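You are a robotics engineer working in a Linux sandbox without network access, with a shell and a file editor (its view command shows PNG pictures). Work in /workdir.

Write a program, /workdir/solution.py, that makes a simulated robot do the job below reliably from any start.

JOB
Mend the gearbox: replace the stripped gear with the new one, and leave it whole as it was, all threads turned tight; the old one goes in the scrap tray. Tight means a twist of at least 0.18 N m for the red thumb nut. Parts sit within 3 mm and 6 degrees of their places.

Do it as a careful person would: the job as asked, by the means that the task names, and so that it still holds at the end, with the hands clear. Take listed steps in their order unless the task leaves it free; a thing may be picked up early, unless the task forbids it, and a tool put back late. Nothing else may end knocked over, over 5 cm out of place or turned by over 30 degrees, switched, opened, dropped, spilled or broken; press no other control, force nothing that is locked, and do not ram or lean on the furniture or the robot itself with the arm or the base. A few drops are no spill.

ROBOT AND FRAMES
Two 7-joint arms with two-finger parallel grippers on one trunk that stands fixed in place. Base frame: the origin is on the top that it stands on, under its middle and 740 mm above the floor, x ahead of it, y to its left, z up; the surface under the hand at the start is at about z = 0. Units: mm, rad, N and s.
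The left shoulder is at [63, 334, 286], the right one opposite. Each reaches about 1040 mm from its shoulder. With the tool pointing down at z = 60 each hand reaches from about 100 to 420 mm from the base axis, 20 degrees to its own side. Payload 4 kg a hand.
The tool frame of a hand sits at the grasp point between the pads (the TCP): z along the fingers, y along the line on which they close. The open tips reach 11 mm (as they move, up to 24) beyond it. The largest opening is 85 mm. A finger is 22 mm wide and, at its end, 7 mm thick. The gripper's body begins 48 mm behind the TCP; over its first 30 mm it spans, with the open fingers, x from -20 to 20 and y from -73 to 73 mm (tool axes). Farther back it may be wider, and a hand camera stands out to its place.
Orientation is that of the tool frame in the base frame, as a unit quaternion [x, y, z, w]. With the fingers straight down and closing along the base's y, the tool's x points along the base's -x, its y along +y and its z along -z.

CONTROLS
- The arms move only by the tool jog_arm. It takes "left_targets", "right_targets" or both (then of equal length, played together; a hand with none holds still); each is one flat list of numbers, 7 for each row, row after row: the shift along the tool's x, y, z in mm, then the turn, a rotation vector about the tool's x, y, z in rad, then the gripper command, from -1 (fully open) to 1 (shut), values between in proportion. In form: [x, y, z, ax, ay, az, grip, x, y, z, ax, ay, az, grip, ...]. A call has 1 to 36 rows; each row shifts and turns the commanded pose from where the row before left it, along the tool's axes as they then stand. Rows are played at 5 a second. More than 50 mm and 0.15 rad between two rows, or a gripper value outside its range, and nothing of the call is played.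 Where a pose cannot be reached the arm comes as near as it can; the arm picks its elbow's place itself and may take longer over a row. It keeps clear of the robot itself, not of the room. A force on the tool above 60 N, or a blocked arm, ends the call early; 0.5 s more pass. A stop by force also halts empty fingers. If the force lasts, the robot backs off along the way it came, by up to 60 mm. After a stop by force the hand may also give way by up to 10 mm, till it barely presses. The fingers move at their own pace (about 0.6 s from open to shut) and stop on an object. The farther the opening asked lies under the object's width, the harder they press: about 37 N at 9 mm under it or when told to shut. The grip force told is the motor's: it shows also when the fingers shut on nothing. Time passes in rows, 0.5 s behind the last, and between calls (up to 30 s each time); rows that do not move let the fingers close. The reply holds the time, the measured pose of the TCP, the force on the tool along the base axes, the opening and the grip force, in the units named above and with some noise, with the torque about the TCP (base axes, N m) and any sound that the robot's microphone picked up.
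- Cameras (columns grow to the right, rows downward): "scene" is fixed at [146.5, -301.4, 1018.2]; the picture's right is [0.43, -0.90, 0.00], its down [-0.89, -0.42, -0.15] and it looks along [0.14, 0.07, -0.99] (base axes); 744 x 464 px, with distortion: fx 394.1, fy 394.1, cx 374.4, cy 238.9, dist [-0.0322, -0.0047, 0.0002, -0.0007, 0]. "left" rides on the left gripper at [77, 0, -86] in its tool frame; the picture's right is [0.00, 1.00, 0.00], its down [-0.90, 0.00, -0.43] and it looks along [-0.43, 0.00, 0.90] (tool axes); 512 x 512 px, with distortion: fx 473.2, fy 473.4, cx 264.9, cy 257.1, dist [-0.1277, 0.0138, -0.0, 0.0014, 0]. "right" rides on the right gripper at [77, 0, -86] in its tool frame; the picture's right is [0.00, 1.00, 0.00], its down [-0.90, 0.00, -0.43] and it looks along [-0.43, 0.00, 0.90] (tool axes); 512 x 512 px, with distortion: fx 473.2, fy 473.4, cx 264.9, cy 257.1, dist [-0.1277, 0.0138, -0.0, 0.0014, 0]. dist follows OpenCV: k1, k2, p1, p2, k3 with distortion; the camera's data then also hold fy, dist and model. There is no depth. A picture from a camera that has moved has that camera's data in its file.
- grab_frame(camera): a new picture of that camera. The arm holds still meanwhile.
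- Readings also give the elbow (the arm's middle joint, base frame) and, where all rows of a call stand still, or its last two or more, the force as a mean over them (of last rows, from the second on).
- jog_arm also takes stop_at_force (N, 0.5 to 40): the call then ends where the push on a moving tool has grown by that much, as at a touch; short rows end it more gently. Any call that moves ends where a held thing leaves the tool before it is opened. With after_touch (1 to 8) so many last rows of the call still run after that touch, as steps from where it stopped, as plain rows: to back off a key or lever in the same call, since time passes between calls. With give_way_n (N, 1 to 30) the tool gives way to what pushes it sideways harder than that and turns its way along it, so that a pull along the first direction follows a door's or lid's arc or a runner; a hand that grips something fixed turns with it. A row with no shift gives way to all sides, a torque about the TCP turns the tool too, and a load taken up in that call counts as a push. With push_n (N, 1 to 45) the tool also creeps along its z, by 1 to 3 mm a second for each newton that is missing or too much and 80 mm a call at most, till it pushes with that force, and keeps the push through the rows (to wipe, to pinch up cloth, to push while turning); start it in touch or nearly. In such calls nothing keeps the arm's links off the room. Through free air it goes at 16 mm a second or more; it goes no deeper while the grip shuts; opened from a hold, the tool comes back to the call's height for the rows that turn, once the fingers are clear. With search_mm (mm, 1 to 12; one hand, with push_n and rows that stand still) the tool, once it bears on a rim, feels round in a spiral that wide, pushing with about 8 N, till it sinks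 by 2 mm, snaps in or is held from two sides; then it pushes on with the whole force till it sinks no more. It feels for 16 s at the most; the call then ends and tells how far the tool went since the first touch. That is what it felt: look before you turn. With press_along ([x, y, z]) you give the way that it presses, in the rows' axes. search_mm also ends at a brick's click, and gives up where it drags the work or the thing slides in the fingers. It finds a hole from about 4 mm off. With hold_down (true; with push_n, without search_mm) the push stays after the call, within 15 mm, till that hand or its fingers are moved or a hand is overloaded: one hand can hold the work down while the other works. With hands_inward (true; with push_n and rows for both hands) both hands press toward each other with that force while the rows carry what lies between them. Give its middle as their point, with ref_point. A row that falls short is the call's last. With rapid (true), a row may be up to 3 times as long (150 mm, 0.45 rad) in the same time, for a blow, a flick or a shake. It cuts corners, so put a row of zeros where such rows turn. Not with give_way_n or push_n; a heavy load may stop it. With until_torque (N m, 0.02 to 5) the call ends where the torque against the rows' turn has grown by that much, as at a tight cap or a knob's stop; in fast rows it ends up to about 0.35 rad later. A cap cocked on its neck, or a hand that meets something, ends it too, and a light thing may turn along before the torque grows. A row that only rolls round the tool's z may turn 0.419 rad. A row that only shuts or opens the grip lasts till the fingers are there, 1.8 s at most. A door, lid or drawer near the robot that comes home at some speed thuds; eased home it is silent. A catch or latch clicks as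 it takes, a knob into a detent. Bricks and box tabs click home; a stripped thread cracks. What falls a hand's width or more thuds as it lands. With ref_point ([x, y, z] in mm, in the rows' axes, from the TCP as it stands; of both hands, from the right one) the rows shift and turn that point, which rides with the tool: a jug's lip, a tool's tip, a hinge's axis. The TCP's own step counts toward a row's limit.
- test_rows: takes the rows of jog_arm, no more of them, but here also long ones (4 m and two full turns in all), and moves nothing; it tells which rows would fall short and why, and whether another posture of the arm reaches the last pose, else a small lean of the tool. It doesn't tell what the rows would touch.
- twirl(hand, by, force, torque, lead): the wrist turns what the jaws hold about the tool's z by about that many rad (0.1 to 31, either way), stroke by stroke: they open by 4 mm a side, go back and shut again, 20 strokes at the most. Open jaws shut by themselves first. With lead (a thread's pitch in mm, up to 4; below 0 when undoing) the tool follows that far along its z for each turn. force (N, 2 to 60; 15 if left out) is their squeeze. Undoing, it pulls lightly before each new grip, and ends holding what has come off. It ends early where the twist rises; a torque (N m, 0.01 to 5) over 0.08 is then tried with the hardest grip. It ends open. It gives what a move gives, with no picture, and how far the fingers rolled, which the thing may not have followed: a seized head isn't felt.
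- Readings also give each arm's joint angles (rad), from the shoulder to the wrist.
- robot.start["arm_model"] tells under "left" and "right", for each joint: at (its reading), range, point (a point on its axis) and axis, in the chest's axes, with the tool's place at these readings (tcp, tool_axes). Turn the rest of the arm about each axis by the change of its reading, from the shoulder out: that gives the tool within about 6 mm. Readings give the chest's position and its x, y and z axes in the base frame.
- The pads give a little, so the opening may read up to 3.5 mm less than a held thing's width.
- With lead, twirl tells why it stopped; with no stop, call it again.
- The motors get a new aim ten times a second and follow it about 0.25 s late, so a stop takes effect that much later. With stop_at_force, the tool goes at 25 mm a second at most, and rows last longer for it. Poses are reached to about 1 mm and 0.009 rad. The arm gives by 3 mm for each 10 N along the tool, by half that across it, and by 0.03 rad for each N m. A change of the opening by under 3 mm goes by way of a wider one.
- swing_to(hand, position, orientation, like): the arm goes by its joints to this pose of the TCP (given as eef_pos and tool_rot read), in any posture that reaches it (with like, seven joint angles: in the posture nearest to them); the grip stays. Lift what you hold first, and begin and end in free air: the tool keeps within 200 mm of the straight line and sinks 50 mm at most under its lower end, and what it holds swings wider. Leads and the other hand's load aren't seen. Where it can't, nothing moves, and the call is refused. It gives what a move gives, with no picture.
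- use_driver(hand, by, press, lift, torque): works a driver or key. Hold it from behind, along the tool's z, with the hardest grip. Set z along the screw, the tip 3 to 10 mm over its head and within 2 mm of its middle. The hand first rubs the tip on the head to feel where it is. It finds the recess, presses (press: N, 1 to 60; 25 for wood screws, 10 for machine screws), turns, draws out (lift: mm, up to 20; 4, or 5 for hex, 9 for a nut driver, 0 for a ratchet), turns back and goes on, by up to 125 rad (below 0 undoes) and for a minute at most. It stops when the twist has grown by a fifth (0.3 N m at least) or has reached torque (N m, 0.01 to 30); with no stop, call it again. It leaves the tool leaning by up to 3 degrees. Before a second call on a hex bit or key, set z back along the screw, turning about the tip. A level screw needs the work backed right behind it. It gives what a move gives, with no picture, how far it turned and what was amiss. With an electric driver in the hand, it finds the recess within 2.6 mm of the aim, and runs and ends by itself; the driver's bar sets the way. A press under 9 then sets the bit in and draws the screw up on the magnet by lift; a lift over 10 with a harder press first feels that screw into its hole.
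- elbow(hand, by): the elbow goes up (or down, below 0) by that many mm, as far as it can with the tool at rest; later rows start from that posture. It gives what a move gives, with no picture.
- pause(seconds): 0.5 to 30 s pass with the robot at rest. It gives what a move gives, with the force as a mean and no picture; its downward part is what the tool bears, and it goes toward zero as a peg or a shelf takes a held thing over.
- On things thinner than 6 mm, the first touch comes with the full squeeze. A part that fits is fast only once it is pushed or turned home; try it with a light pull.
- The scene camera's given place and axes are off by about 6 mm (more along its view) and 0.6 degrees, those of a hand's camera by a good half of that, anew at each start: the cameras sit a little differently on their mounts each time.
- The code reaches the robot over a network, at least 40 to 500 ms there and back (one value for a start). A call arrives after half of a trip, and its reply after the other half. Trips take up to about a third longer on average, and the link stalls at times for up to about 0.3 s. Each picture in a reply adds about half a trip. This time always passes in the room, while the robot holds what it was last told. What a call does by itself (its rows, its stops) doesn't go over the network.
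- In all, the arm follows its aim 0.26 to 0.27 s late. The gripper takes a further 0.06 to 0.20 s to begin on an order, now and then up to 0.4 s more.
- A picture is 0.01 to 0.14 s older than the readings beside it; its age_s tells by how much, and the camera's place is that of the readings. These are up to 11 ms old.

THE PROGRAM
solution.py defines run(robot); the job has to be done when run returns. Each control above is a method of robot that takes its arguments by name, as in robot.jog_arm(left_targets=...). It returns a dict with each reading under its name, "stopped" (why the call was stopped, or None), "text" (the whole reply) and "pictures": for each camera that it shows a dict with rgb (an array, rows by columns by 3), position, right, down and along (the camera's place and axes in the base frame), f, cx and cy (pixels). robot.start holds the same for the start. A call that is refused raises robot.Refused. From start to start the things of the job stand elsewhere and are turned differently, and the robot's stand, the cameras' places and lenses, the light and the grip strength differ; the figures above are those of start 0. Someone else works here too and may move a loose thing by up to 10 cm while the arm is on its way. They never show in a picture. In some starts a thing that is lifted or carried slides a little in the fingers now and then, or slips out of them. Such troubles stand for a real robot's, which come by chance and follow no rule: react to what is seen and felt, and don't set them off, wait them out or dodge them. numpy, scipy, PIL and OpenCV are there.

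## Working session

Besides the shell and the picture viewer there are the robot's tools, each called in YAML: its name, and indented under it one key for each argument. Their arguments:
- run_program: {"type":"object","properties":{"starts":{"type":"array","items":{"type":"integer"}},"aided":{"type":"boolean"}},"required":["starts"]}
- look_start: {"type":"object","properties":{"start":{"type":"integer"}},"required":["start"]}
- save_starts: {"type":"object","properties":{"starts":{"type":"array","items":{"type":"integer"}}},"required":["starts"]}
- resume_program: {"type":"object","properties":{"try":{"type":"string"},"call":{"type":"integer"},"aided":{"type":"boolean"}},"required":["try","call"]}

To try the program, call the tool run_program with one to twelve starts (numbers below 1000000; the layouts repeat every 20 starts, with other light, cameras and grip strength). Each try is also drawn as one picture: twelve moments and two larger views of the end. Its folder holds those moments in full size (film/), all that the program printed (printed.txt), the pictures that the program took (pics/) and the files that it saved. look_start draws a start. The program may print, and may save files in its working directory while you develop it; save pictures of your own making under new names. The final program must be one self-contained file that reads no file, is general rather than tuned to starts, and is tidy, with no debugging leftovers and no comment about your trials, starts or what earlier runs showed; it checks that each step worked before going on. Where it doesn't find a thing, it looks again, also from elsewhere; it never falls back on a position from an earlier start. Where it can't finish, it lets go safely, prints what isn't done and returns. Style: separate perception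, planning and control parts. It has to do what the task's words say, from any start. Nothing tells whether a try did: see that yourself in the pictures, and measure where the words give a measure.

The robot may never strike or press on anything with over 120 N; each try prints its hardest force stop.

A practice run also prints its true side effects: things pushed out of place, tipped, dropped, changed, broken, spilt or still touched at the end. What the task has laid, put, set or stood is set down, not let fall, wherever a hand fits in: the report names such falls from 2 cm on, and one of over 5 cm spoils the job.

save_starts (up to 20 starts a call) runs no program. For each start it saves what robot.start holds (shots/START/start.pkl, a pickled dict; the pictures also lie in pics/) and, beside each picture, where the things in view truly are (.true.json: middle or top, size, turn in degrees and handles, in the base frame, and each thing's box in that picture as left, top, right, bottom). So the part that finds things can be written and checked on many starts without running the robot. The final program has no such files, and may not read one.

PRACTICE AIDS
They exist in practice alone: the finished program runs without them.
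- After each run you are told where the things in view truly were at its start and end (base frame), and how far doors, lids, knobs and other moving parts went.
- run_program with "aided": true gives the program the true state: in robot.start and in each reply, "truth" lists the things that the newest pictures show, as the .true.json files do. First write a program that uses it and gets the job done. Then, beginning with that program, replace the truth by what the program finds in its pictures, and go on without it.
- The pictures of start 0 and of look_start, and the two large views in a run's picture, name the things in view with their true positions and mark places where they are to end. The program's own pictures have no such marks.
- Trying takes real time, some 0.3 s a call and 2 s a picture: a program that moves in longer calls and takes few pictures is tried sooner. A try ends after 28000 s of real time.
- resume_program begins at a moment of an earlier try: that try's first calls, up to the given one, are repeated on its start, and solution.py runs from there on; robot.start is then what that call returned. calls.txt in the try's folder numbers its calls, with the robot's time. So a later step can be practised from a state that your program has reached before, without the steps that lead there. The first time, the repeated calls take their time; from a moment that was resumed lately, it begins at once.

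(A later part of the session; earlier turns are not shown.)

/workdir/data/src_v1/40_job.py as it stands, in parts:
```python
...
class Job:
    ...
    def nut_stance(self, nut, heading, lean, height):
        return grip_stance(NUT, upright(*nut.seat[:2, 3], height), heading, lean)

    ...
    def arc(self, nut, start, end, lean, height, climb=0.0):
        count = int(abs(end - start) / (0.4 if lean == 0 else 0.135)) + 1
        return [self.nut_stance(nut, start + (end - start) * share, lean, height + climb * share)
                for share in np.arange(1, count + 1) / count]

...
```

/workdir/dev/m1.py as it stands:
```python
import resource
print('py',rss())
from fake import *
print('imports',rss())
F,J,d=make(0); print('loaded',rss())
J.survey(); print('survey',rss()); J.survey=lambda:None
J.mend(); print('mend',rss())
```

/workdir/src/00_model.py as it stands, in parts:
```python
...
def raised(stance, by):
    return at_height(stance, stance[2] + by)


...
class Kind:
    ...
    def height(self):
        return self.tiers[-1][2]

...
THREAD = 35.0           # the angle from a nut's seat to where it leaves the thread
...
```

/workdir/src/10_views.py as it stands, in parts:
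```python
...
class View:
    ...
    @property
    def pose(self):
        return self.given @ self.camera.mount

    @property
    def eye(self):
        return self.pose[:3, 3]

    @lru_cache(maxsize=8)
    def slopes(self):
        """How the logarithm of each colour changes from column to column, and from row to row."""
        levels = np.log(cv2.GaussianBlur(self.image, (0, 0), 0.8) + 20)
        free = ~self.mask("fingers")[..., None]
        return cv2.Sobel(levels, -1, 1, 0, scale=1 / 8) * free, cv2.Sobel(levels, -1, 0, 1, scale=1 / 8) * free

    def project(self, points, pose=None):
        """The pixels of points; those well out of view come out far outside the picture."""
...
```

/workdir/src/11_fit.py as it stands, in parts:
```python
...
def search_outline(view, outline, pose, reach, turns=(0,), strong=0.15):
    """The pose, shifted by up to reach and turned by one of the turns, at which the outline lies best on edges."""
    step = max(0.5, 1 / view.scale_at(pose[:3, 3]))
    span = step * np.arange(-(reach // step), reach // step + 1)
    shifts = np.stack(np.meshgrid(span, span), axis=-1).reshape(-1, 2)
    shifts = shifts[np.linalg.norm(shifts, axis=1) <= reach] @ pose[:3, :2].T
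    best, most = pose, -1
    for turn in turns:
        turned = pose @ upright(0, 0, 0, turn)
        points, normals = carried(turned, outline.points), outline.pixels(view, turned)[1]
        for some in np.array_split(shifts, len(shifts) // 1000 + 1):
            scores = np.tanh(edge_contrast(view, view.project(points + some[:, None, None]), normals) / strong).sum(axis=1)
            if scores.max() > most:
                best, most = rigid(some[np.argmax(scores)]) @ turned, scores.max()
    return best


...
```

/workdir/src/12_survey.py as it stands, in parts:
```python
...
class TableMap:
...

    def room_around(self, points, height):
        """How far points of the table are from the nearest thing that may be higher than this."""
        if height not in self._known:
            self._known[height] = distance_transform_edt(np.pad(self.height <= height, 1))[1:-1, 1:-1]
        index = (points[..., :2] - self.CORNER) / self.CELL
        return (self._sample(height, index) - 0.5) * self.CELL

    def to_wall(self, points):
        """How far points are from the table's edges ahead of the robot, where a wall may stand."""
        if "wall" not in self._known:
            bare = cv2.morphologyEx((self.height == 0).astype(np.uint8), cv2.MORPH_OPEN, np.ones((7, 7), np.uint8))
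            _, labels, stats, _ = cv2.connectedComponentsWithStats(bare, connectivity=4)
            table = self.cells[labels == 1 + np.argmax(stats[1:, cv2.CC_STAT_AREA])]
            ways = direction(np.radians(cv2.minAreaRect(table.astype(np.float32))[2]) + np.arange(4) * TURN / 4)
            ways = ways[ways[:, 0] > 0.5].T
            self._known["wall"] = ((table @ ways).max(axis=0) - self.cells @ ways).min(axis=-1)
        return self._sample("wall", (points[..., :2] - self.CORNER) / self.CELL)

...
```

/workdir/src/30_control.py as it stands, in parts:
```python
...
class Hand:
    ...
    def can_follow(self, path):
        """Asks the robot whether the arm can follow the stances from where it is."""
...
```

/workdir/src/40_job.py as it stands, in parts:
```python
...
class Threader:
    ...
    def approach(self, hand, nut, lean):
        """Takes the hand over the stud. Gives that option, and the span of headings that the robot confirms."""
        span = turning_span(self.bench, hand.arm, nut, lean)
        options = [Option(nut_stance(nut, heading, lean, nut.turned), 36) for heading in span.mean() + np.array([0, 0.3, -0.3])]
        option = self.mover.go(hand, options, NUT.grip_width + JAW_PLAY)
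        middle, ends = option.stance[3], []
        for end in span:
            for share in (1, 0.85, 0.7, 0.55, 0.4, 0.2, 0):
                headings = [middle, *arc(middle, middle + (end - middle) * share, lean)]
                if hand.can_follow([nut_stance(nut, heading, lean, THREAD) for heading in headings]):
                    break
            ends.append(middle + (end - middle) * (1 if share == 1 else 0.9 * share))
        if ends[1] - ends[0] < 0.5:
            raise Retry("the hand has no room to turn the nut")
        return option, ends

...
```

```bash
cd /workdir; python3 - <<'E'
p='src/12_survey.py'; s=open(p).read()
old=s[s.index('    def room_around(self, points, height)'):s.index('    def to_wall')]
new='''    def _cells_to(self, height):
        """For each cell, how many cells away the nearest thing is that may be higher than this."""
        if height not in self._known:
            self._known[height] = distance_transform_edt(np.pad(self.height <= height, 1))[1:-1, 1:-1].astype(np.float32)
        return self._known[height]

    def _sample(self, grid, points):
        index = (points - np.append(self.CORNER, 0)[:points.shape[-1]]) / self.CELL
        return map_coordinates(grid, np.moveaxis(index, -1, 0), order=1, mode="nearest")

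    def room_around(self, points, height):
        """How far points of the table are from the nearest thing that may be higher than this."""
        return (self._sample(self._cells_to(height), points[..., :2]) - 0.5) * self.CELL

'''
s=s.replace(old,new)
old=s[s.index('        return self._sample("wall"'):]
new='''        return self._sample(self._known["wall"], points[..., :2])

    def distance(self, points):
        """How far points of the room are from the nearest thing."""
        if "space" not in self._known:
            layers = np.arange(self.TOP / self.CELL + 15, dtype=np.float32)
            space = np.full((*self.SHAPE, len(layers)), np.inf, np.float32)
            for top in np.unique(self.height)[1:]:
                over = np.maximum(layers + 1 - int(top / self.CELL), 0)
                np.minimum(space, np.hypot(self._cells_to(top - 1)[..., None], over), out=space)
            self._known["space"] = space
        return (self._sample(self._known["space"], points) - 0.5) * self.CELL
'''
s=s.replace(old,new).replace("np.unique(self.height)[1:]","np.unique(self.height[self.height > 0])"); open(p,'w').write(s)
p='src/10_views.py'; s=open(p).read()
s=s.replace("@lru_cache(maxsize=8)","@lru_cache(maxsize=2)"); open(p,'w').write(s)
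p='src/11_fit.py'; s=open(p).read()
s=s.replace("len(shifts) // 1000 + 1","len(shifts) // 200 + 1"); open(p,'w').write(s)
p='src/40_job.py'; s=open(p).read()
old='''                headings = [middle, *arc(middle, middle + (end - middle) * share, lean)]
                if hand.can_follow([nut_stance(nut, heading, lean, THREAD) for heading in headings]):
                    break
'''
new='''                headings = [middle, *arc(middle, middle + (end - middle) * share, lean)]
                path = [nut_stance(nut, heading, lean, THREAD) for heading in headings]
                if hand.can_follow(path) and hand.can_follow([raised(stance, option.rise) for stance in path]):
                    break
'''
assert old in s
s=s.replace(old,new); open(p,'w').write(s)
E
cd dev; cat >> m1.py <<'E'
M=J.bench.map; ref=distance_transform_edt(np.arange(0,M.TOP+120,M.CELL)>=M.height[...,None]); M.distance(np.zeros((1,3)))
dd=M._known['space']-ref; print(dd[20:-20,20:-20,:].max(),np.percentile(dd[20:-20,20:-20],[0.1,1,50]))
E
python3 m1.py; sed -n '/locate new gear/,+0p' ../runs/023_start0/log.txt
```

```text
py (10, 10)
imports (93, 93)
loaded (123, 125)
  views {'left': 17, 'right': 5} cal [np.True_, False] clues [11, 107, 125, 143, 185] close 4
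survey (195, 211)
mend (211, 211)
3.58309488035502e-06 [-0. -0.  0.]
 278.9 #167     locate new gear [ 305.8 -266.9   10. ] -> None
 319.9 #186     locate new gear [ 122.6 -243.9   10. ] -> pose[ 122.4 -244.5    0. ] y-51.3 t0.0
```

run_program:
  starts: [0,2,7,8,12,13,14,15,17,18,19,16]
  aided: true

```text
start 0: the program ran to its end; ended at 1835 s after 930 calls; force stops 0; side effects: none; picture: runs/024_start0/film.png
truly, at the start (base frame, mm): new gear middle [122.0, -245.0, 10.0], turned -51.0 degrees; green gear middle [264.0, -172.0, 42.0], turned -45.0 degrees; orange output gear middle [291.0, -199.0, 64.0], turned -45.0 degrees; long sleeve middle [238.0, -146.0, 54.0], turned -45.0 degrees; clear gearbox cover middle [260.0, -168.0, 82.0], turned -45.0 degrees; red thumb nut middle [172.0, -125.0, 81.0], turned -45.0 degrees; red thumb nut middle [217.0, -80.0, 81.0], turned -45.0 degrees; red thumb nut middle [325.0, -233.0, 81.0], turned -45.0 degrees; stripped gear middle [239.0, -144.0, 31.0], turned -45.0 degrees; scrap tray top [467.0, -353.0, 4.0], turned -45.0 degrees; leaflet middle [603.0, 1.0, 133.0], turned -40.0 degrees; scrap tray middle [467.0, -353.0, 18.0], turned -45.0 degrees; small stock bin middle [732.0, -520.0, 35.0], turned -45.0 degrees
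truly, at the end (base frame, mm): new gear middle [238.0, -146.0, 31.0], turned -128.0 degrees; green gear middle [264.0, -172.0, 42.0], turned -34.0 degrees; orange output gear middle [291.0, -199.0, 64.0], turned -50.0 degrees; long sleeve middle [238.0, -146.0, 54.0], turned -5.0 degrees; short sleeve middle [263.0, -172.0, 59.0], turned -44.0 degrees; clear gearbox cover middle [259.0, -167.0, 81.0], turned -45.0 degrees; red thumb nut middle [172.0, -125.0, 81.0], turned -25.0 degrees; red thumb nut middle [217.0, -80.0, 81.0], turned -42.0 degrees; red thumb nut middle [325.0, -233.0, 81.0], turned -63.0 degrees; stripped gear middle [453.0, -345.0, 14.0], turned -45.0 degrees; scrap tray top [467.0, -353.0, 4.0], turned -45.0 degrees; leaflet middle [603.0, 1.0, 133.0], turned -40.0 degrees
Trying again: the long sleeve is not where it was.
Done: the new gear is in, the nuts are tight, and the stripped gear is in the scrap tray.

start 2: the program ran to its end; ended at 1901 s after 1073 calls; force stops 0; side effects: none; picture: runs/024_start2/film.png
truly, at the start (base frame, mm): new gear middle [279.0, 278.0, 10.0], turned -8.0 degrees; green gear middle [215.0, 42.0, 42.0], turned -90.0 degrees; orange output gear middle [215.0, 4.0, 64.0], turned -90.0 degrees; long sleeve middle [215.0, 79.0, 54.0], turned -90.0 degrees; short sleeve middle [215.0, 42.0, 59.0], turned -90.0 degrees; clear gearbox cover middle [215.0, 48.0, 82.0], turned -90.0 degrees; red thumb nut middle [183.0, 140.0, 81.0], turned -90.0 degrees; red thumb nut middle [247.0, 140.0, 81.0], turned -90.0 degrees; red thumb nut middle [215.0, -44.0, 81.0], turned -90.0 degrees; stripped gear middle [217.0, 79.0, 31.0], turned -90.0 degrees; scrap tray top [230.0, -230.0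, 4.0], turned -90.0 degrees; leaflet middle [531.0, 77.0, 133.0], turned -99.0 degrees; scrap tray middle [230.0, -230.0, 18.0], turned -90.0 degrees
truly, at the end (base frame, mm): new gear middle [215.0, 79.0, 31.0], turned 7.0 degrees; green gear middle [215.0, 42.0, 42.0], turned -168.0 degrees; orange output gear middle [215.0, 4.0, 64.0], turned -26.0 degrees; long sleeve middle [215.0, 79.0, 54.0], turned -113.0 degrees; short sleeve middle [215.0, 42.0, 59.0], turned -90.0 degrees; clear gearbox cover middle [216.0, 49.0, 81.0], turned -90.0 degrees; red thumb nut middle [183.0, 140.0, 81.0], turned -97.0 degrees; red thumb nut middle [247.0, 140.0, 81.0], turned -83.0 degrees; red thumb nut middle [215.0, -44.0, 81.0], turned -88.0 degrees; stripped gear middle [238.0, -228.0, 14.0], turned -134.0 degrees; scrap tray top [230.0, -230.0, 4.0], turned -90.0 degrees; scrap tray middle [230.0, -230.0, 18.0], turned -90.0 degrees; leaflet middle [531.0, 77.0, 133.0], turned -99.0 degrees
Trying again: the orange gear slid in the fingers.
Trying again: the thumb nut slid in the fingers.
Trying again: the thumb nut slid in the fingers.
Trying again: the thumb nut slid in the fingers.
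Done: the new gear is in, the nuts are tight, and the stripped gear is in the scrap tray.

start 7: the program ran to its end; ended at 2219 s after 1428 calls; force stops 0; side effects: none; picture: runs/024_start7/film.png
truly, at the start (base frame, mm): new gear middle [70.0, 178.0, 10.0], turned -120.0 degrees; green gear middle [215.0, 42.0, 42.0], turned -90.0 degrees; orange output gear middle [215.0, 4.0, 64.0], turned -90.0 degrees; long sleeve middle [215.0, 79.0, 54.0], turned -90.0 degrees; short sleeve middle [215.0, 42.0, 59.0], turned -90.0 degrees; clear gearbox cover middle [215.0, 48.0, 82.0], turned -90.0 degrees; red thumb nut middle [183.0, 140.0, 81.0], turned -90.0 degrees; red thumb nut middle [247.0, 140.0, 81.0], turned -90.0 degrees; red thumb nut middle [215.0, -44.0, 81.0], turned -90.0 degrees; stripped gear middle [217.0, 79.0, 31.0], turned -90.0 degrees; scrap tray top [230.0, -230.0, 4.0], turned -90.0 degrees; leaflet middle [475.0, 82.0, 133.0], turned -70.0 degrees; scrap tray middle [230.0, -230.0, 18.0], turned -90.0 degrees
truly, at the end (base frame, mm): new gear middle [215.0, 78.0, 31.0], turned 146.0 degrees; green gear middle [215.0, 42.0, 42.0], turned -87.0 degrees; orange output gear middle [215.0, 4.0, 64.0], turned -91.0 degrees; long sleeve middle [215.0, 78.0, 54.0], turned -63.0 degrees; short sleeve middle [215.0, 42.0, 59.0], turned -90.0 degrees; clear gearbox cover middle [216.0, 48.0, 81.0], turned -90.0 degrees; red thumb nut middle [183.0, 140.0, 81.0], turned -89.0 degrees; red thumb nut middle [247.0, 140.0, 81.0], turned -95.0 degrees; red thumb nut middle [215.0, -44.0, 81.0], turned -68.0 degrees; stripped gear middle [239.0, -230.0, 14.0], turned -135.0 degrees; scrap tray top [230.0, -230.0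, 4.0], turned -90.0 degrees; scrap tray middle [230.0, -230.0, 18.0], turned -90.0 degrees; leaflet middle [475.0, 82.0, 133.0], turned -70.0 degrees
Trying again: the new gear is not in the fingers.
Trying again: the green gear slid in the fingers.
Trying again: the cover is not where it was.
Trying again: the cover slid in the fingers.
Trying again: the cover slid in the fingers.
Trying again: the thumb nut slid in the fingers.
Trying again: the thumb nut slid in the fingers.
Trying again: the thumb nut slid in the fingers.
Trying again: the thumb nut slid in the fingers.
Trying again: the thumb nut slid in the fingers.
Trying again: the thumb nut slid in the fingers.
Trying again: the thumb nut slid in the fingers.
Trying again: the thumb nut slid in the fingers.
Trying again: the thumb nut slid in the fingers.
Done: the new gear is in, the nuts are tight, and the stripped gear is in the scrap tray.

start 8: the program ran to its end; ended at 1881 s after 1084 calls; force stops 0; side effects: none; picture: runs/024_start8/film.png
truly, at the start (base frame, mm): new gear middle [292.0, -6.0, 10.0], turned -172.0 degrees; green gear middle [215.0, -308.0, 42.0], turned -90.0 degrees; orange output gear middle [215.0, -346.0, 64.0], turned -90.0 degrees; long sleeve middle [215.0, -271.0, 54.0], turned -90.0 degrees; short sleeve middle [215.0, -308.0, 59.0], turned -90.0 degrees; clear gearbox cover middle [215.0, -302.0, 82.0], turned -90.0 degrees; red thumb nut middle [183.0, -210.0, 81.0], turned -90.0 degrees; red thumb nut middle [247.0, -210.0, 81.0], turned -90.0 degrees; red thumb nut middle [215.0, -394.0, 81.0], turned -90.0 degrees; stripped gear middle [217.0, -271.0, 31.0], turned -90.0 degrees; scrap tray top [230.0, -580.0, 4.0], turned -90.0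 degrees; leaflet middle [541.0, -283.0, 133.0], turned -89.0 degrees; scrap tray middle [230.0, -580.0, 18.0], turned -90.0 degrees
truly, at the end (base frame, mm): new gear middle [215.0, -271.0, 31.0], turned 172.0 degrees; green gear middle [215.0, -308.0, 42.0], turned -100.0 degrees; orange output gear middle [215.0, -346.0, 64.0], turned -99.0 degrees; long sleeve middle [215.0, -272.0, 54.0], turned -90.0 degrees; short sleeve middle [215.0, -308.0, 59.0], turned -113.0 degrees; clear gearbox cover middle [215.0, -302.0, 81.0], turned -90.0 degrees; red thumb nut middle [183.0, -210.0, 81.0], turned -70.0 degrees; red thumb nut middle [247.0, -210.0, 81.0], turned -87.0 degrees; red thumb nut middle [215.0, -394.0, 81.0], turned -66.0 degrees; leaflet middle [541.0, -283.0, 133.0], turned -89.0 degrees; small stock bin middle [300.0, 285.0, 35.0], turned -90.0 degrees
Trying again: the short sleeve slid in the fingers.
Trying again: the thumb nut slid in the fingers.
Trying again: the thumb nut slid in the fingers.
Done: the new gear is in, the nuts are tight, and the stripped gear is in the scrap tray.

start 12: the program ran to its end; ended at 1894 s after 1273 calls; force stops 0; side effects: none; picture: runs/024_start12/film.png
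truly, at the start (base frame, mm): new gear middle [296.0, 251.0, 10.0], turned 142.0 degrees; green gear middle [215.0, 42.0, 42.0], turned -90.0 degrees; orange output gear middle [215.0, 4.0, 64.0], turned -90.0 degrees; long sleeve middle [215.0, 79.0, 54.0], turned -90.0 degrees; short sleeve middle [215.0, 42.0, 59.0], turned -90.0 degrees; clear gearbox cover middle [215.0, 48.0, 82.0], turned -90.0 degrees; red thumb nut middle [183.0, 140.0, 81.0], turned -90.0 degrees; red thumb nut middle [247.0, 140.0, 81.0], turned -90.0 degrees; red thumb nut middle [215.0, -44.0, 81.0], turned -90.0 degrees; stripped gear middle [217.0, 79.0, 31.0], turned -90.0 degrees; scrap tray top [230.0, -230.0, 4.0], turned -90.0 degrees; leaflet middle [528.0, 96.0, 133.0], turned -74.0 degrees; scrap tray middle [230.0, -230.0, 18.0], turned -90.0 degrees
truly, at the end (base frame, mm): new gear middle [215.0, 79.0, 31.0], turned 159.0 degrees; green gear middle [215.0, 42.0, 42.0], turned -80.0 degrees; orange output gear middle [215.0, 4.0, 64.0], turned -94.0 degrees; long sleeve middle [215.0, 79.0, 54.0], turned -90.0 degrees; short sleeve middle [215.0, 42.0, 59.0], turned -91.0 degrees; clear gearbox cover middle [215.0, 49.0, 81.0], turned -90.0 degrees; red thumb nut middle [183.0, 140.0, 81.0], turned -76.0 degrees; red thumb nut middle [247.0, 140.0, 81.0], turned -104.0 degrees; red thumb nut middle [215.0, -44.0, 81.0], turned -89.0 degrees; stripped gear middle [237.0, -211.0, 14.0], turned -102.0 degrees; scrap tray top [230.0, -230.0, 4.0], turned -90.0 degrees; scrap tray middle [230.0, -230.0, 18.0], turned -90.0 degrees; leaflet middle [528.0, 96.0, 133.0], turned -74.0 degrees
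Trying again: the short sleeve slid in the fingers.
Trying again: the thumb nut slid in the fingers.
Trying again: the thumb nut slid in the fingers.
Trying again: the thumb nut slid in the fingers.
Trying again: the thumb nut slid in the fingers.
Trying again: the thumb nut slid in the fingers.
Trying again: the thumb nut slid in the fingers.
Trying again: the thumb nut slid in the fingers.
Trying again: the thumb nut slid in the fingers.
Trying again: the thumb nut slid in the fingers.
Done: the new gear is in, the nuts are tight, and the stripped gear is in the scrap tray.

start 13: the program ran to its end; ended at 3802 s after 2469 calls; force stops 0; side effects: none; picture: runs/024_start13/film.png
truly, at the start (base frame, mm): new gear middle [163.0, 407.0, 10.0], turned 110.0 degrees; green gear middle [215.0, 142.0, 42.0], turned -90.0 degrees; orange output gear middle [215.0, 104.0, 64.0], turned -90.0 degrees; long sleeve middle [215.0, 179.0, 54.0], turned -90.0 degrees; clear gearbox cover middle [215.0, 148.0, 82.0], turned -90.0 degrees; red thumb nut middle [183.0, 240.0, 81.0], turned -90.0 degrees; red thumb nut middle [215.0, 56.0, 81.0], turned -90.0 degrees; stripped gear middle [217.0, 179.0, 31.0], turned -90.0 degrees; scrap tray top [221.0, -37.0, 4.0], turned 82.0 degrees; leaflet middle [492.0, 232.0, 133.0], turned -99.0 degrees; small stock bin middle [300.0, 735.0, 35.0], turned -90.0 degrees; scrap tray middle [221.0, -37.0, 18.0], turned 82.0 degrees
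truly, at the end (base frame, mm): new gear middle [163.0, 407.0, 10.0], turned 110.0 degrees; green gear middle [215.0, 142.0, 42.0], turned -90.0 degrees; orange output gear middle [215.0, 104.0, 64.0], turned -90.0 degrees; clear gearbox cover middle [215.0, 148.0, 82.0], turned -90.0 degrees; red thumb nut middle [345.0, -112.0, 9.0], turned 103.0 degrees; red thumb nut middle [215.0, 56.0, 81.0], turned -90.0 degrees; stripped gear middle [217.0, 179.0, 31.0], turned -90.0 degrees; scrap tray top [221.0, -37.0, 4.0], turned 82.0 degrees; leaflet middle [492.0, 232.0, 133.0], turned -99.0 degrees; scrap tray middle [221.0, -37.0, 18.0], turned 82.0 degrees
Trying again: the left arm was stopped on its way: None.
Trying again: the thumb nut is not in the fingers.
Trying again: the fingers did not get hold of the thumb nut.
Trying again: the thumb nut was not found.
Trying again: the right arm was stopped on its way: None.
Trying again: the fingers did not get hold of the thumb nut.
Trying again: the thumb nut was not found.
Trying again: the right arm was stopped on its way: None.
Trying again: the fingers did not get hold of the thumb nut.
Trying again: the thumb nut was not found.
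Trying again: the fingers did not get hold of the thumb nut.
Trying again: the thumb nut was not found.
Giving up: Stuck('the thumb nut could not be brought to the table').
Not done: thumb nut to the table, thumb nut to the table, cover to the table, long sleeve to the table, short sleeve to the table, orange gear to the table, green gear to the table, stripped gear to the tray, new gear to the seat, green gear to the seat, orange gear to the seat, long sleeve to the seat, short sleeve to the seat, cover to the seat, thumb nut to the seat, thumb nut to the seat, thumb nut to the seat.

start 14: the program ran to its end; ended at 1942 s after 997 calls; force stops 0; side effects: none; picture: runs/024_start14/film.png
truly, at the start (base frame, mm): new gear middle [203.0, -101.0, 10.0], turned -35.0 degrees; green gear middle [215.0, -308.0, 42.0], turned -90.0 degrees; orange output gear middle [215.0, -346.0, 64.0], turned -90.0 degrees; long sleeve middle [215.0, -271.0, 54.0], turned -90.0 degrees; clear gearbox cover middle [215.0, -302.0, 82.0], turned -90.0 degrees; red thumb nut middle [183.0, -210.0, 81.0], turned -90.0 degrees; red thumb nut middle [247.0, -210.0, 81.0], turned -90.0 degrees; red thumb nut middle [215.0, -394.0, 81.0], turned -90.0 degrees; stripped gear middle [217.0, -271.0, 31.0], turned -90.0 degrees; scrap tray top [230.0, -580.0, 4.0], turned -90.0 degrees; leaflet middle [586.0, -336.0, 133.0], turned -93.0 degrees; scrap tray middle [230.0, -580.0, 18.0], turned -90.0 degrees
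truly, at the end (base frame, mm): new gear middle [215.0, -272.0, 31.0], turned -35.0 degrees; green gear middle [215.0, -308.0, 42.0], turned -103.0 degrees; orange output gear middle [215.0, -346.0, 64.0], turned -98.0 degrees; long sleeve middle [215.0, -271.0, 54.0], turned -68.0 degrees; short sleeve middle [215.0, -308.0, 59.0], turned -112.0 degrees; clear gearbox cover middle [215.0, -301.0, 81.0], turned -90.0 degrees; red thumb nut middle [183.0, -210.0, 81.0], turned -79.0 degrees; red thumb nut middle [247.0, -210.0, 81.0], turned -86.0 degrees; red thumb nut middle [215.0, -394.0, 81.0], turned -83.0 degrees; stripped gear middle [238.0, -580.0, 14.0], turned -130.0 degrees; scrap tray top [230.0, -580.0, 4.0], turned -90.0 degrees
Trying again: the right arm was stopped on its way: None.
Trying again: the right arm was stopped on its way: None.
Done: the new gear is in, the nuts are tight, and the stripped gear is in the scrap tray.

start 15: the program ran to its end; ended at 1889 s after 1117 calls; force stops 0; side effects: none; picture: runs/024_start15/film.png
truly, at the start (base frame, mm): new gear middle [135.0, -17.0, 10.0], turned -13.0 degrees; green gear middle [215.0, -258.0, 42.0], turned -90.0 degrees; orange output gear middle [215.0, -296.0, 64.0], turned -90.0 degrees; long sleeve middle [215.0, -221.0, 54.0], turned -90.0 degrees; clear gearbox cover middle [215.0, -252.0, 82.0], turned -90.0 degrees; red thumb nut middle [183.0, -160.0, 81.0], turned -90.0 degrees; red thumb nut middle [247.0, -160.0, 81.0], turned -90.0 degrees; red thumb nut middle [215.0, -344.0, 81.0], turned -90.0 degrees; stripped gear middle [217.0, -221.0, 31.0], turned -90.0 degrees; scrap tray top [230.0, -530.0, 4.0], turned -90.0 degrees; leaflet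 middle [578.0, -306.0, 133.0], turned -99.0 degrees; scrap tray middle [230.0, -530.0, 18.0], turned -90.0 degrees
truly, at the end (base frame, mm): new gear middle [215.0, -222.0, 31.0], turned -35.0 degrees; green gear middle [215.0, -258.0, 42.0], turned -102.0 degrees; orange output gear middle [215.0, -296.0, 64.0], turned -84.0 degrees; long sleeve middle [215.0, -221.0, 54.0], turned 178.0 degrees; short sleeve middle [215.0, -258.0, 59.0], turned -113.0 degrees; clear gearbox cover middle [214.0, -251.0, 81.0], turned -90.0 degrees; red thumb nut middle [183.0, -160.0, 81.0], turned -90.0 degrees; red thumb nut middle [247.0, -160.0, 81.0], turned -80.0 degrees; red thumb nut middle [215.0, -344.0, 81.0], turned 22.0 degrees; stripped gear middle [229.0, -533.0, 14.0], turned 145.0 degrees; scrap tray top [230.0, -530.0, 4.0], turned -90.0 degrees; leaflet middle [578.0, -306.0, 133.0], turned -99.0 degrees
Trying again: the long sleeve is not in the fingers.
Trying again: the orange gear is not in the fingers.
Trying again: the cover slid in the fingers.
Trying again: the thumb nut is not where it was.
Trying again: the thumb nut slid in the fingers.
Done: the new gear is in, the nuts are tight, and the stripped gear is in the scrap tray.

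start 17: the program ran to its end; ended at 2132 s after 1325 calls; force stops 0; side effects: none; picture: runs/024_start17/film.png
truly, at the start (base frame, mm): new gear middle [176.0, 239.0, 10.0], turned -150.0 degrees; green gear middle [215.0, 42.0, 42.0], turned -90.0 degrees; orange output gear middle [215.0, 4.0, 64.0], turned -90.0 degrees; long sleeve middle [215.0, 79.0, 54.0], turned -90.0 degrees; short sleeve middle [215.0, 42.0, 59.0], turned -90.0 degrees; clear gearbox cover middle [215.0, 48.0, 82.0], turned -90.0 degrees; red thumb nut middle [183.0, 140.0, 81.0], turned -90.0 degrees; red thumb nut middle [247.0, 140.0, 81.0], turned -90.0 degrees; red thumb nut middle [215.0, -44.0, 81.0], turned -90.0 degrees; stripped gear middle [217.0, 79.0, 31.0], turned -90.0 degrees; scrap tray top [230.0, -230.0, 4.0], turned -90.0 degrees; leaflet middle [533.0, 70.0, 133.0], turned -71.0 degrees; scrap tray middle [230.0, -230.0, 18.0], turned -90.0 degrees
truly, at the end (base frame, mm): new gear middle [215.0, 79.0, 31.0], turned -145.0 degrees; green gear middle [215.0, 42.0, 42.0], turned 43.0 degrees; orange output gear middle [215.0, 4.0, 64.0], turned -95.0 degrees; long sleeve middle [215.0, 78.0, 54.0], turned -90.0 degrees; short sleeve middle [215.0, 43.0, 59.0], turned -90.0 degrees; clear gearbox cover middle [216.0, 48.0, 81.0], turned -90.0 degrees; red thumb nut middle [183.0, 140.0, 81.0], turned -22.0 degrees; red thumb nut middle [247.0, 140.0, 81.0], turned -88.0 degrees; red thumb nut middle [215.0, -44.0, 81.0], turned -18.0 degrees; stripped gear middle [237.0, -229.0, 14.0], turned -134.0 degrees; scrap tray top [230.0, -230.0, 4.0], turned -90.0 degrees; scrap tray middle [230.0, -230.0, 18.0], turned -90.0 degrees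; leaflet middle [533.0, 70.0, 133.0], turned -71.0 degrees
Trying again: the green gear slid in the fingers.
Trying again: the green gear slid in the fingers.
Trying again: the short sleeve slid in the fingers.
Trying again: the thumb nut slid in the fingers.
Trying again: the thumb nut slid in the fingers.
Trying again: the thumb nut slid in the fingers.
Trying again: the thumb nut slid in the fingers.
Trying again: the thumb nut slid in the fingers.
Trying again: the thumb nut slid in the fingers.
Trying again: the thumb nut slid in the fingers.
Trying again: the thumb nut slid in the fingers.
Trying again: the thumb nut slid in the fingers.
Done: the new gear is in, the nuts are tight, and the stripped gear is in the scrap tray.

start 18: the program ran to its end; ended at 1816 s after 1227 calls; force stops 0; side effects: none; picture: runs/024_start18/film.png
truly, at the start (base frame, mm): new gear middle [257.0, 279.0, 10.0], turned -176.0 degrees; green gear middle [215.0, 42.0, 42.0], turned -90.0 degrees; orange output gear middle [215.0, 4.0, 64.0], turned -90.0 degrees; long sleeve middle [215.0, 79.0, 54.0], turned -90.0 degrees; short sleeve middle [215.0, 42.0, 59.0], turned -90.0 degrees; clear gearbox cover middle [215.0, 48.0, 82.0], turned -90.0 degrees; red thumb nut middle [183.0, 140.0, 81.0], turned -90.0 degrees; red thumb nut middle [247.0, 140.0, 81.0], turned -90.0 degrees; red thumb nut middle [215.0, -44.0, 81.0], turned -90.0 degrees; stripped gear middle [217.0, 79.0, 31.0], turned -90.0 degrees; scrap tray top [230.0, -230.0, 4.0], turned -90.0 degrees; leaflet middle [598.0, 60.0, 133.0], turned -84.0 degrees; scrap tray middle [230.0, -230.0, 18.0], turned -90.0 degrees
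truly, at the end (base frame, mm): new gear middle [215.0, 78.0, 31.0], turned -173.0 degrees; green gear middle [215.0, 42.0, 42.0], turned -78.0 degrees; orange output gear middle [215.0, 4.0, 64.0], turned -95.0 degrees; long sleeve middle [215.0, 78.0, 54.0], turned -113.0 degrees; short sleeve middle [215.0, 43.0, 59.0], turned -90.0 degrees; clear gearbox cover middle [214.0, 49.0, 81.0], turned -90.0 degrees; red thumb nut middle [183.0, 140.0, 81.0], turned -73.0 degrees; red thumb nut middle [247.0, 140.0, 81.0], turned -84.0 degrees; red thumb nut middle [215.0, -44.0, 81.0], turned -95.0 degrees; stripped gear middle [238.0, -229.0, 14.0], turned -135.0 degrees; scrap tray top [230.0, -230.0, 4.0], turned -90.0 degrees; scrap tray middle [230.0, -230.0, 18.0], turned -90.0 degrees
Trying again: the thumb nut slid in the fingers.
Trying again: the thumb nut slid in the fingers.
Trying again: the thumb nut slid in the fingers.
Trying again: the thumb nut slid in the fingers.
Trying again: the thumb nut slid in the fingers.
Trying again: the thumb nut slid in the fingers.
Trying again: the thumb nut slid in the fingers.
Trying again: the thumb nut slid in the fingers.
Trying again: the thumb nut slid in the fingers.
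Done: the new gear is in, the nuts are tight, and the stripped gear is in the scrap tray.

start 19: the program ran to its end; ended at 2279 s after 1402 calls; force stops 0; side effects: none; picture: runs/024_start19/film.png
truly, at the start (base frame, mm): new gear middle [251.0, 313.0, 10.0], turned -177.0 degrees; green gear middle [215.0, 42.0, 42.0], turned -90.0 degrees; orange output gear middle [215.0, 4.0, 64.0], turned -90.0 degrees; long sleeve middle [215.0, 79.0, 54.0], turned -90.0 degrees; short sleeve middle [215.0, 42.0, 59.0], turned -90.0 degrees; clear gearbox cover middle [215.0, 48.0, 82.0], turned -90.0 degrees; red thumb nut middle [183.0, 140.0, 81.0], turned -90.0 degrees; red thumb nut middle [247.0, 140.0, 81.0], turned -90.0 degrees; red thumb nut middle [215.0, -44.0, 81.0], turned -90.0 degrees; stripped gear middle [217.0, 79.0, 31.0], turned -90.0 degrees; scrap tray top [230.0, -230.0, 4.0], turned -90.0 degrees; leaflet middle [555.0, 8.0, 133.0], turned -110.0 degrees; small stock bin middle [300.0, 635.0, 35.0], turned -90.0 degrees
truly, at the end (base frame, mm): new gear middle [215.0, 79.0, 31.0], turned -173.0 degrees; green gear middle [215.0, 42.0, 42.0], turned -76.0 degrees; orange output gear middle [215.0, 4.0, 64.0], turned -99.0 degrees; long sleeve middle [215.0, 79.0, 54.0], turned -90.0 degrees; short sleeve middle [215.0, 42.0, 59.0], turned -88.0 degrees; clear gearbox cover middle [214.0, 49.0, 81.0], turned -90.0 degrees; red thumb nut middle [183.0, 140.0, 81.0], turned -95.0 degrees; red thumb nut middle [247.0, 140.0, 81.0], turned -148.0 degrees; red thumb nut middle [215.0, -44.0, 81.0], turned -96.0 degrees; stripped gear middle [241.0, -230.0, 14.0], turned -135.0 degrees; scrap tray top [230.0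, -230.0, 4.0], turned -90.0 degrees; scrap tray middle [230.0, -230.0, 18.0], turned -90.0 degrees; leaflet middle [555.0, 8.0, 133.0], turned -110.0 degrees
Trying again: the cover slid in the fingers.
Trying again: the cover slid in the fingers.
Trying again: the cover slid in the fingers.
Trying again: the cover stopped 10.9 mm short of its seat.
Trying again: the thumb nut slid in the fingers.
Trying again: the thumb nut slid in the fingers.
Trying again: the thumb nut slid in the fingers.
Trying again: the thumb nut slid in the fingers.
Trying again: the thumb nut slid in the fingers.
Trying again: the thumb nut slid in the fingers.
Trying again: the thumb nut slid in the fingers.
Trying again: the thumb nut slid in the fingers.
Trying again: the thumb nut slid in the fingers.
Done: the new gear is in, the nuts are tight, and the stripped gear is in the scrap tray.

start 16: the program ran to its end; ended at 1371 s after 530 calls; force stops 0; side effects: none; picture: runs/024_start16/film.png
truly, at the start (base frame, mm): new gear middle [418.0, 166.0, 10.0], turned 135.0 degrees; green gear middle [253.0, 161.0, 42.0], turned -135.0 degrees; orange output gear middle [225.0, 134.0, 64.0], turned -135.0 degrees; long sleeve middle [278.0, 186.0, 54.0], turned -135.0 degrees; short sleeve middle [253.0, 161.0, 59.0], turned -135.0 degrees; clear gearbox cover middle [257.0, 165.0, 82.0], turned -135.0 degrees; red thumb nut middle [299.0, 252.0, 81.0], turned -135.0 degrees; red thumb nut middle [344.0, 207.0, 81.0], turned -135.0 degrees; red thumb nut middle [192.0, 100.0, 81.0], turned -135.0 degrees; stripped gear middle [280.0, 185.0, 31.0], turned -135.0 degrees; scrap tray top [161.0, 4.0, 4.0], turned 35.0 degrees; leaflet middle [488.0,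 -18.0, 133.0], turned -125.0 degrees; scrap tray middle [161.0, 4.0, 18.0], turned 35.0 degrees
truly, at the end (base frame, mm): new gear middle [457.0, 233.0, 10.0], turned 129.0 degrees; green gear middle [253.0, 161.0, 42.0], turned -135.0 degrees; orange output gear middle [-132.0, 89.0, 21.0], turned -86.0 degrees; long sleeve middle [297.0, -14.0, 13.0], turned -69.0 degrees; short sleeve middle [201.0, 321.0, 7.0], turned -153.0 degrees; clear gearbox cover middle [-2.0, 184.0, 15.0], turned 129.0 degrees; red thumb nut middle [177.0, 249.0, 9.0], turned -32.0 degrees; red thumb nut middle [320.0, 57.0, 9.0], turned -20.0 degrees; red thumb nut middle [225.0, -88.0, 9.0], turned -4.0 degrees; stripped gear middle [280.0, 185.0, 31.0], turned -135.0 degrees; scrap tray top [161.0, 4.0, 4.0], turned 35.0 degrees; scrap tray middle [161.0, 4.0, 18.0], turned 35.0 degrees; leaflet middle [488.0, -18.0, 133.0], turned -125.0 degrees
Trying again: the right hand found no way.
Trying again: the right hand found no way.
Trying again: the right hand found no way.
Trying again: the right hand found no way.
Trying again: the right hand found no way.
Trying again: the right hand found no way.
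Trying again: the right hand found no way.
Trying again: the right hand found no way.
Trying again: the right hand found no way.
Trying again: the right hand found no way.
Trying again: the right hand found no way.
Giving up: Stuck('the orange gear could not be brought to the table').
Not done: orange gear to the table, green gear to the table, stripped gear to the tray, new gear to the seat, green gear to the seat, orange gear to the seat, long sleeve to the seat, short sleeve to the seat, cover to the seat, thumb nut to the seat, thumb nut to the seat, thumb nut to the seat.
```

```bash
cd /workdir; sort -k2 -n /tmp/mem.txt | tail -1; mkdir -p data/r024; for d in runs/024_*; do n=$(basename $d); cp $d/pics.pk data/r024/$n.pk; cp $d/log.txt data/r024/$n.txt; done; python3 dev/lg.py 024 13 | head -50; grep -v test_rows runs/024_start16/log.txt | tail -32 | head -12 | cut -c1-200;  grep test_rows runs/024_start16/log.txt | head -5 | cut -c1-220; grep -c test_rows runs/024_start16/log.txt
```

```text
22:31:18 2453 0.27
== 024_start13
 248.4 #186 reply [104.7 626.3 253.9] F [ 0.2 -0.1 1.2] w 85.3 left hand out of reach, approached as far as the arm can: row 15 (row 15: joint 1 at its end (1 is at the shoulder); short by 18.0 mm and
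 484.5 #278 reply [ 439.5 -137.1 321.7] F [ 0.2 0.2 -4. ] w 0.0 heard: thud, thud | stopped in row 33 (right hand): the held thing left the tool
 484.5 #278 park right 0.00 RAISED Retry('the thumb nut is not in the fingers')
 487.0 #280 put_aside right -> None
 645.6 #389 locate thumb nut [250.9 52.7 9. ] -> None
 680.1 #412 locate thumb nut [357.3 -93. 9. ] -> None
 751.2 #460 locate [] thumb nut [706.2 169.3 9. ] -> None
 838.4 #517 find thumb nut<astray pose[247.8 240.1 72. ] y-90.0 t0.0> -> None
 879.2 #538 unscrew right thumb nut<lost pose[247.8 240.1 72. ] y-90.0 t0.0> RAISED Retry('the fingers did not get hold of the thumb nut')
 907.5 #560 find_on_axis thumb nut<lost pose[247.8 240.1 72. ] y-90.0 t0.0> -> None
1082.8 #677 locate thumb nut [250.9 52.7 9. ] -> None
1117.7 #700 locate thumb nut [357.3 -93. 9. ] -> None
1188.1 #748 locate [] thumb nut [705.6 169.1 9. ] -> None
1274.4 #805 find thumb nut<lost pose[247.8 240.1 72. ] y-90.0 t0.0> RAISED Retry('the thumb nut was not found')
1305.6 #811 close_views [247.8 240.1 81. ] RAISED Retry('the right arm was stopped on its way: None')
1330.6 #833 find_on_axis thumb nut<lost pose[247.8 240.1 72. ] y-90.0 t0.0> -> None
1501.0 #949 locate thumb nut [250.9 52.7 9. ] -> None
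1534.7 #972 locate thumb nut [358. -92.1 9. ] -> None
1604.5 #1020 locate [] thumb nut [705.7 169.1 9. ] -> None
1692.6 #1078 find thumb nut<astray pose[247.8 240.1 72. ] y-90.0 t0.0> -> None
1730.3 #1096 unscrew right thumb nut<lost pose[247.8 240.1 72. ] y-90.0 t0.0> RAISED Retry('the fingers did not get hold of the thumb nut')
1757.3 #1117 find_on_axis thumb nut<lost pose[247.8 240.1 72. ] y-90.0 t0.0> -> None
1932.2 #1234 locate thumb nut [251.9 51.8 9. ] -> None
1963.7 #1256 locate thumb nut [358. -92.1 9. ] -> None
2034.3 #1304 locate [] thumb nut [705.5 168.6 9. ] -> None
2118.8 #1360 find thumb nut<lost pose[247.8 240.1 72. ] y-90.0 t0.0> RAISED Retry('the thumb nut was not found')
2176.9 #1388 find_on_axis thumb nut<lost pose[247.8 240.1 72. ] y-90.0 t0.0> -> None
2345.8 #1503 locate thumb nut [251.9 51.8 9. ] -> None
2381.2 #1527 locate thumb nut [357.3 -93. 9. ] -> None
2449.2 #1574 locate [] thumb nut [706. 169.1 9. ] -> None
2532.8 #1630 find thumb nut<astray pose[247.8 240.1 72. ] y-90.0 t0.0> -> None
2564.0 #1637 approach right thumb nut<astray pose[247.8 240.1 72. ] y-90.0 t0.0> 0.00 RAISED Retry('the right arm was stopped on its way: None')
2579.4 #1655 unscrew right thumb nut<lost pose[247.8 240.1 72. ] y-90.0 t0.0> RAISED Retry('the fingers did not get hold of the thumb nut')
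2606.2 #1676 find_on_axis thumb nut<lost pose[247.8 240.1 72. ] y-90.0 t0.0> -> None
2775.5 #1792 locate thumb nut [251.9 51.8 9. ] -> None
2809.2 #1815 locate thumb nut [357.3 -93. 9. ] -> None
2879.3 #1863 locate [] thumb nut [705.4 169.2 9. ] -> None
2963.8 #1919 find thumb nut<lost pose[247.8 240.1 72. ] y-90.0 t0.0> RAISED Retry('the thumb nut was not found')
3020.4 #1946 find_on_axis thumb nut<lost pose[247.8 240.1 72. ] y-90.0 t0.0> -> None
3189.2 #2062 locate thumb nut [250.9 52.7 9. ] -> None
3223.8 #2085 locate thumb nut [358. -92.1 9. ] -> None
3293.6 #2133 locate [] thumb nut [705.8 169.2 9. ] -> None
3380.6 #2190 find thumb nut<astray pose[247.8 240.1 72. ] y-90.0 t0.0> -> None
3420.0 #2209 unscrew right thumb nut<lost pose[247.8 240.1 72. ] y-90.0 t0.0> RAISED Retry('the fingers did not get hold of the thumb nut')
3447.2 #2230 find_on_axis thumb nut<lost pose[247.8 240.1 72. ] y-90.0 t0.0> -> None
3618.0 #2346 locate thumb nut [250.9 52.7 9. ] -> None
3647.7 #2367 locate thumb nut [357.3 -93. 9. ] -> None
3714.7 #2414 locate [] thumb nut [705.9 169.5 9. ] -> None
3796.4 #2467 find thumb nut<lost pose[247.8 240.1 72. ] y-90.0 t0.0> RAISED Retry('the thumb nut was not found')
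1088.3 #483   put_aside right RAISED Retry('the right hand found no way')
1122.0 #488     park right 0.00 RAISED Retry('the right hand found no way')
1122.0 #488   put_aside right RAISED Retry('the right hand found no way')
1155.7 #493     park right 0.00 RAISED Retry('the right hand found no way')
1155.7 #493   put_aside right RAISED Retry('the right hand found no way')
1189.4 #498     park right 0.00 RAISED Retry('the right hand found no way')
1189.4 #498   put_aside right RAISED Retry('the right hand found no way')
1223.0 #503     park right 0.00 RAISED Retry('the right hand found no way')
1223.0 #503   put_aside right RAISED Retry('the right hand found no way')
1223.0 #503 bring orange gear<hand pose[224.  134.1  42.7] y-135.0 t0.0> table RAISED Stuck('the orange gear could not be brought to the table')
1223.0 #503 Traceback (most recent call last):
  File "solution.py", line 2104, in mend
 847.0 #450    test_rows: right hand would fall short: row 7, 8, 9, 10 (row 7: the arm would meet the robot's body; short by 33.0 mm and 0.052 rad; no clear posture reaches the
 847.0 #451    test_rows: right hand would fall short: row 7, 8, 9, 10 (row 7: the arm would meet the robot's body; short by 33.0 mm and 0.052 rad; no clear posture reaches the
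 887.2 #455    test_rows: right hand would fall short: row 2, 3, 4, 5 (row 2: the arm would meet the robot's body; short by 6.0 mm and 0.0 rad; no clear posture reaches the las
 887.2 #456    test_rows: right hand would fall short: row 2, 3, 4, 5 (row 2: the arm would meet the robot's body; short by 7.0 mm and 0.0 rad; no clear posture reaches the las
 920.9 #460    test_rows: right hand would fall short: row 2, 3, 4, 5 (row 2: the arm would meet the robot's body; short by 6.0 mm and 0.0 rad; no clear posture reaches the las
30
```

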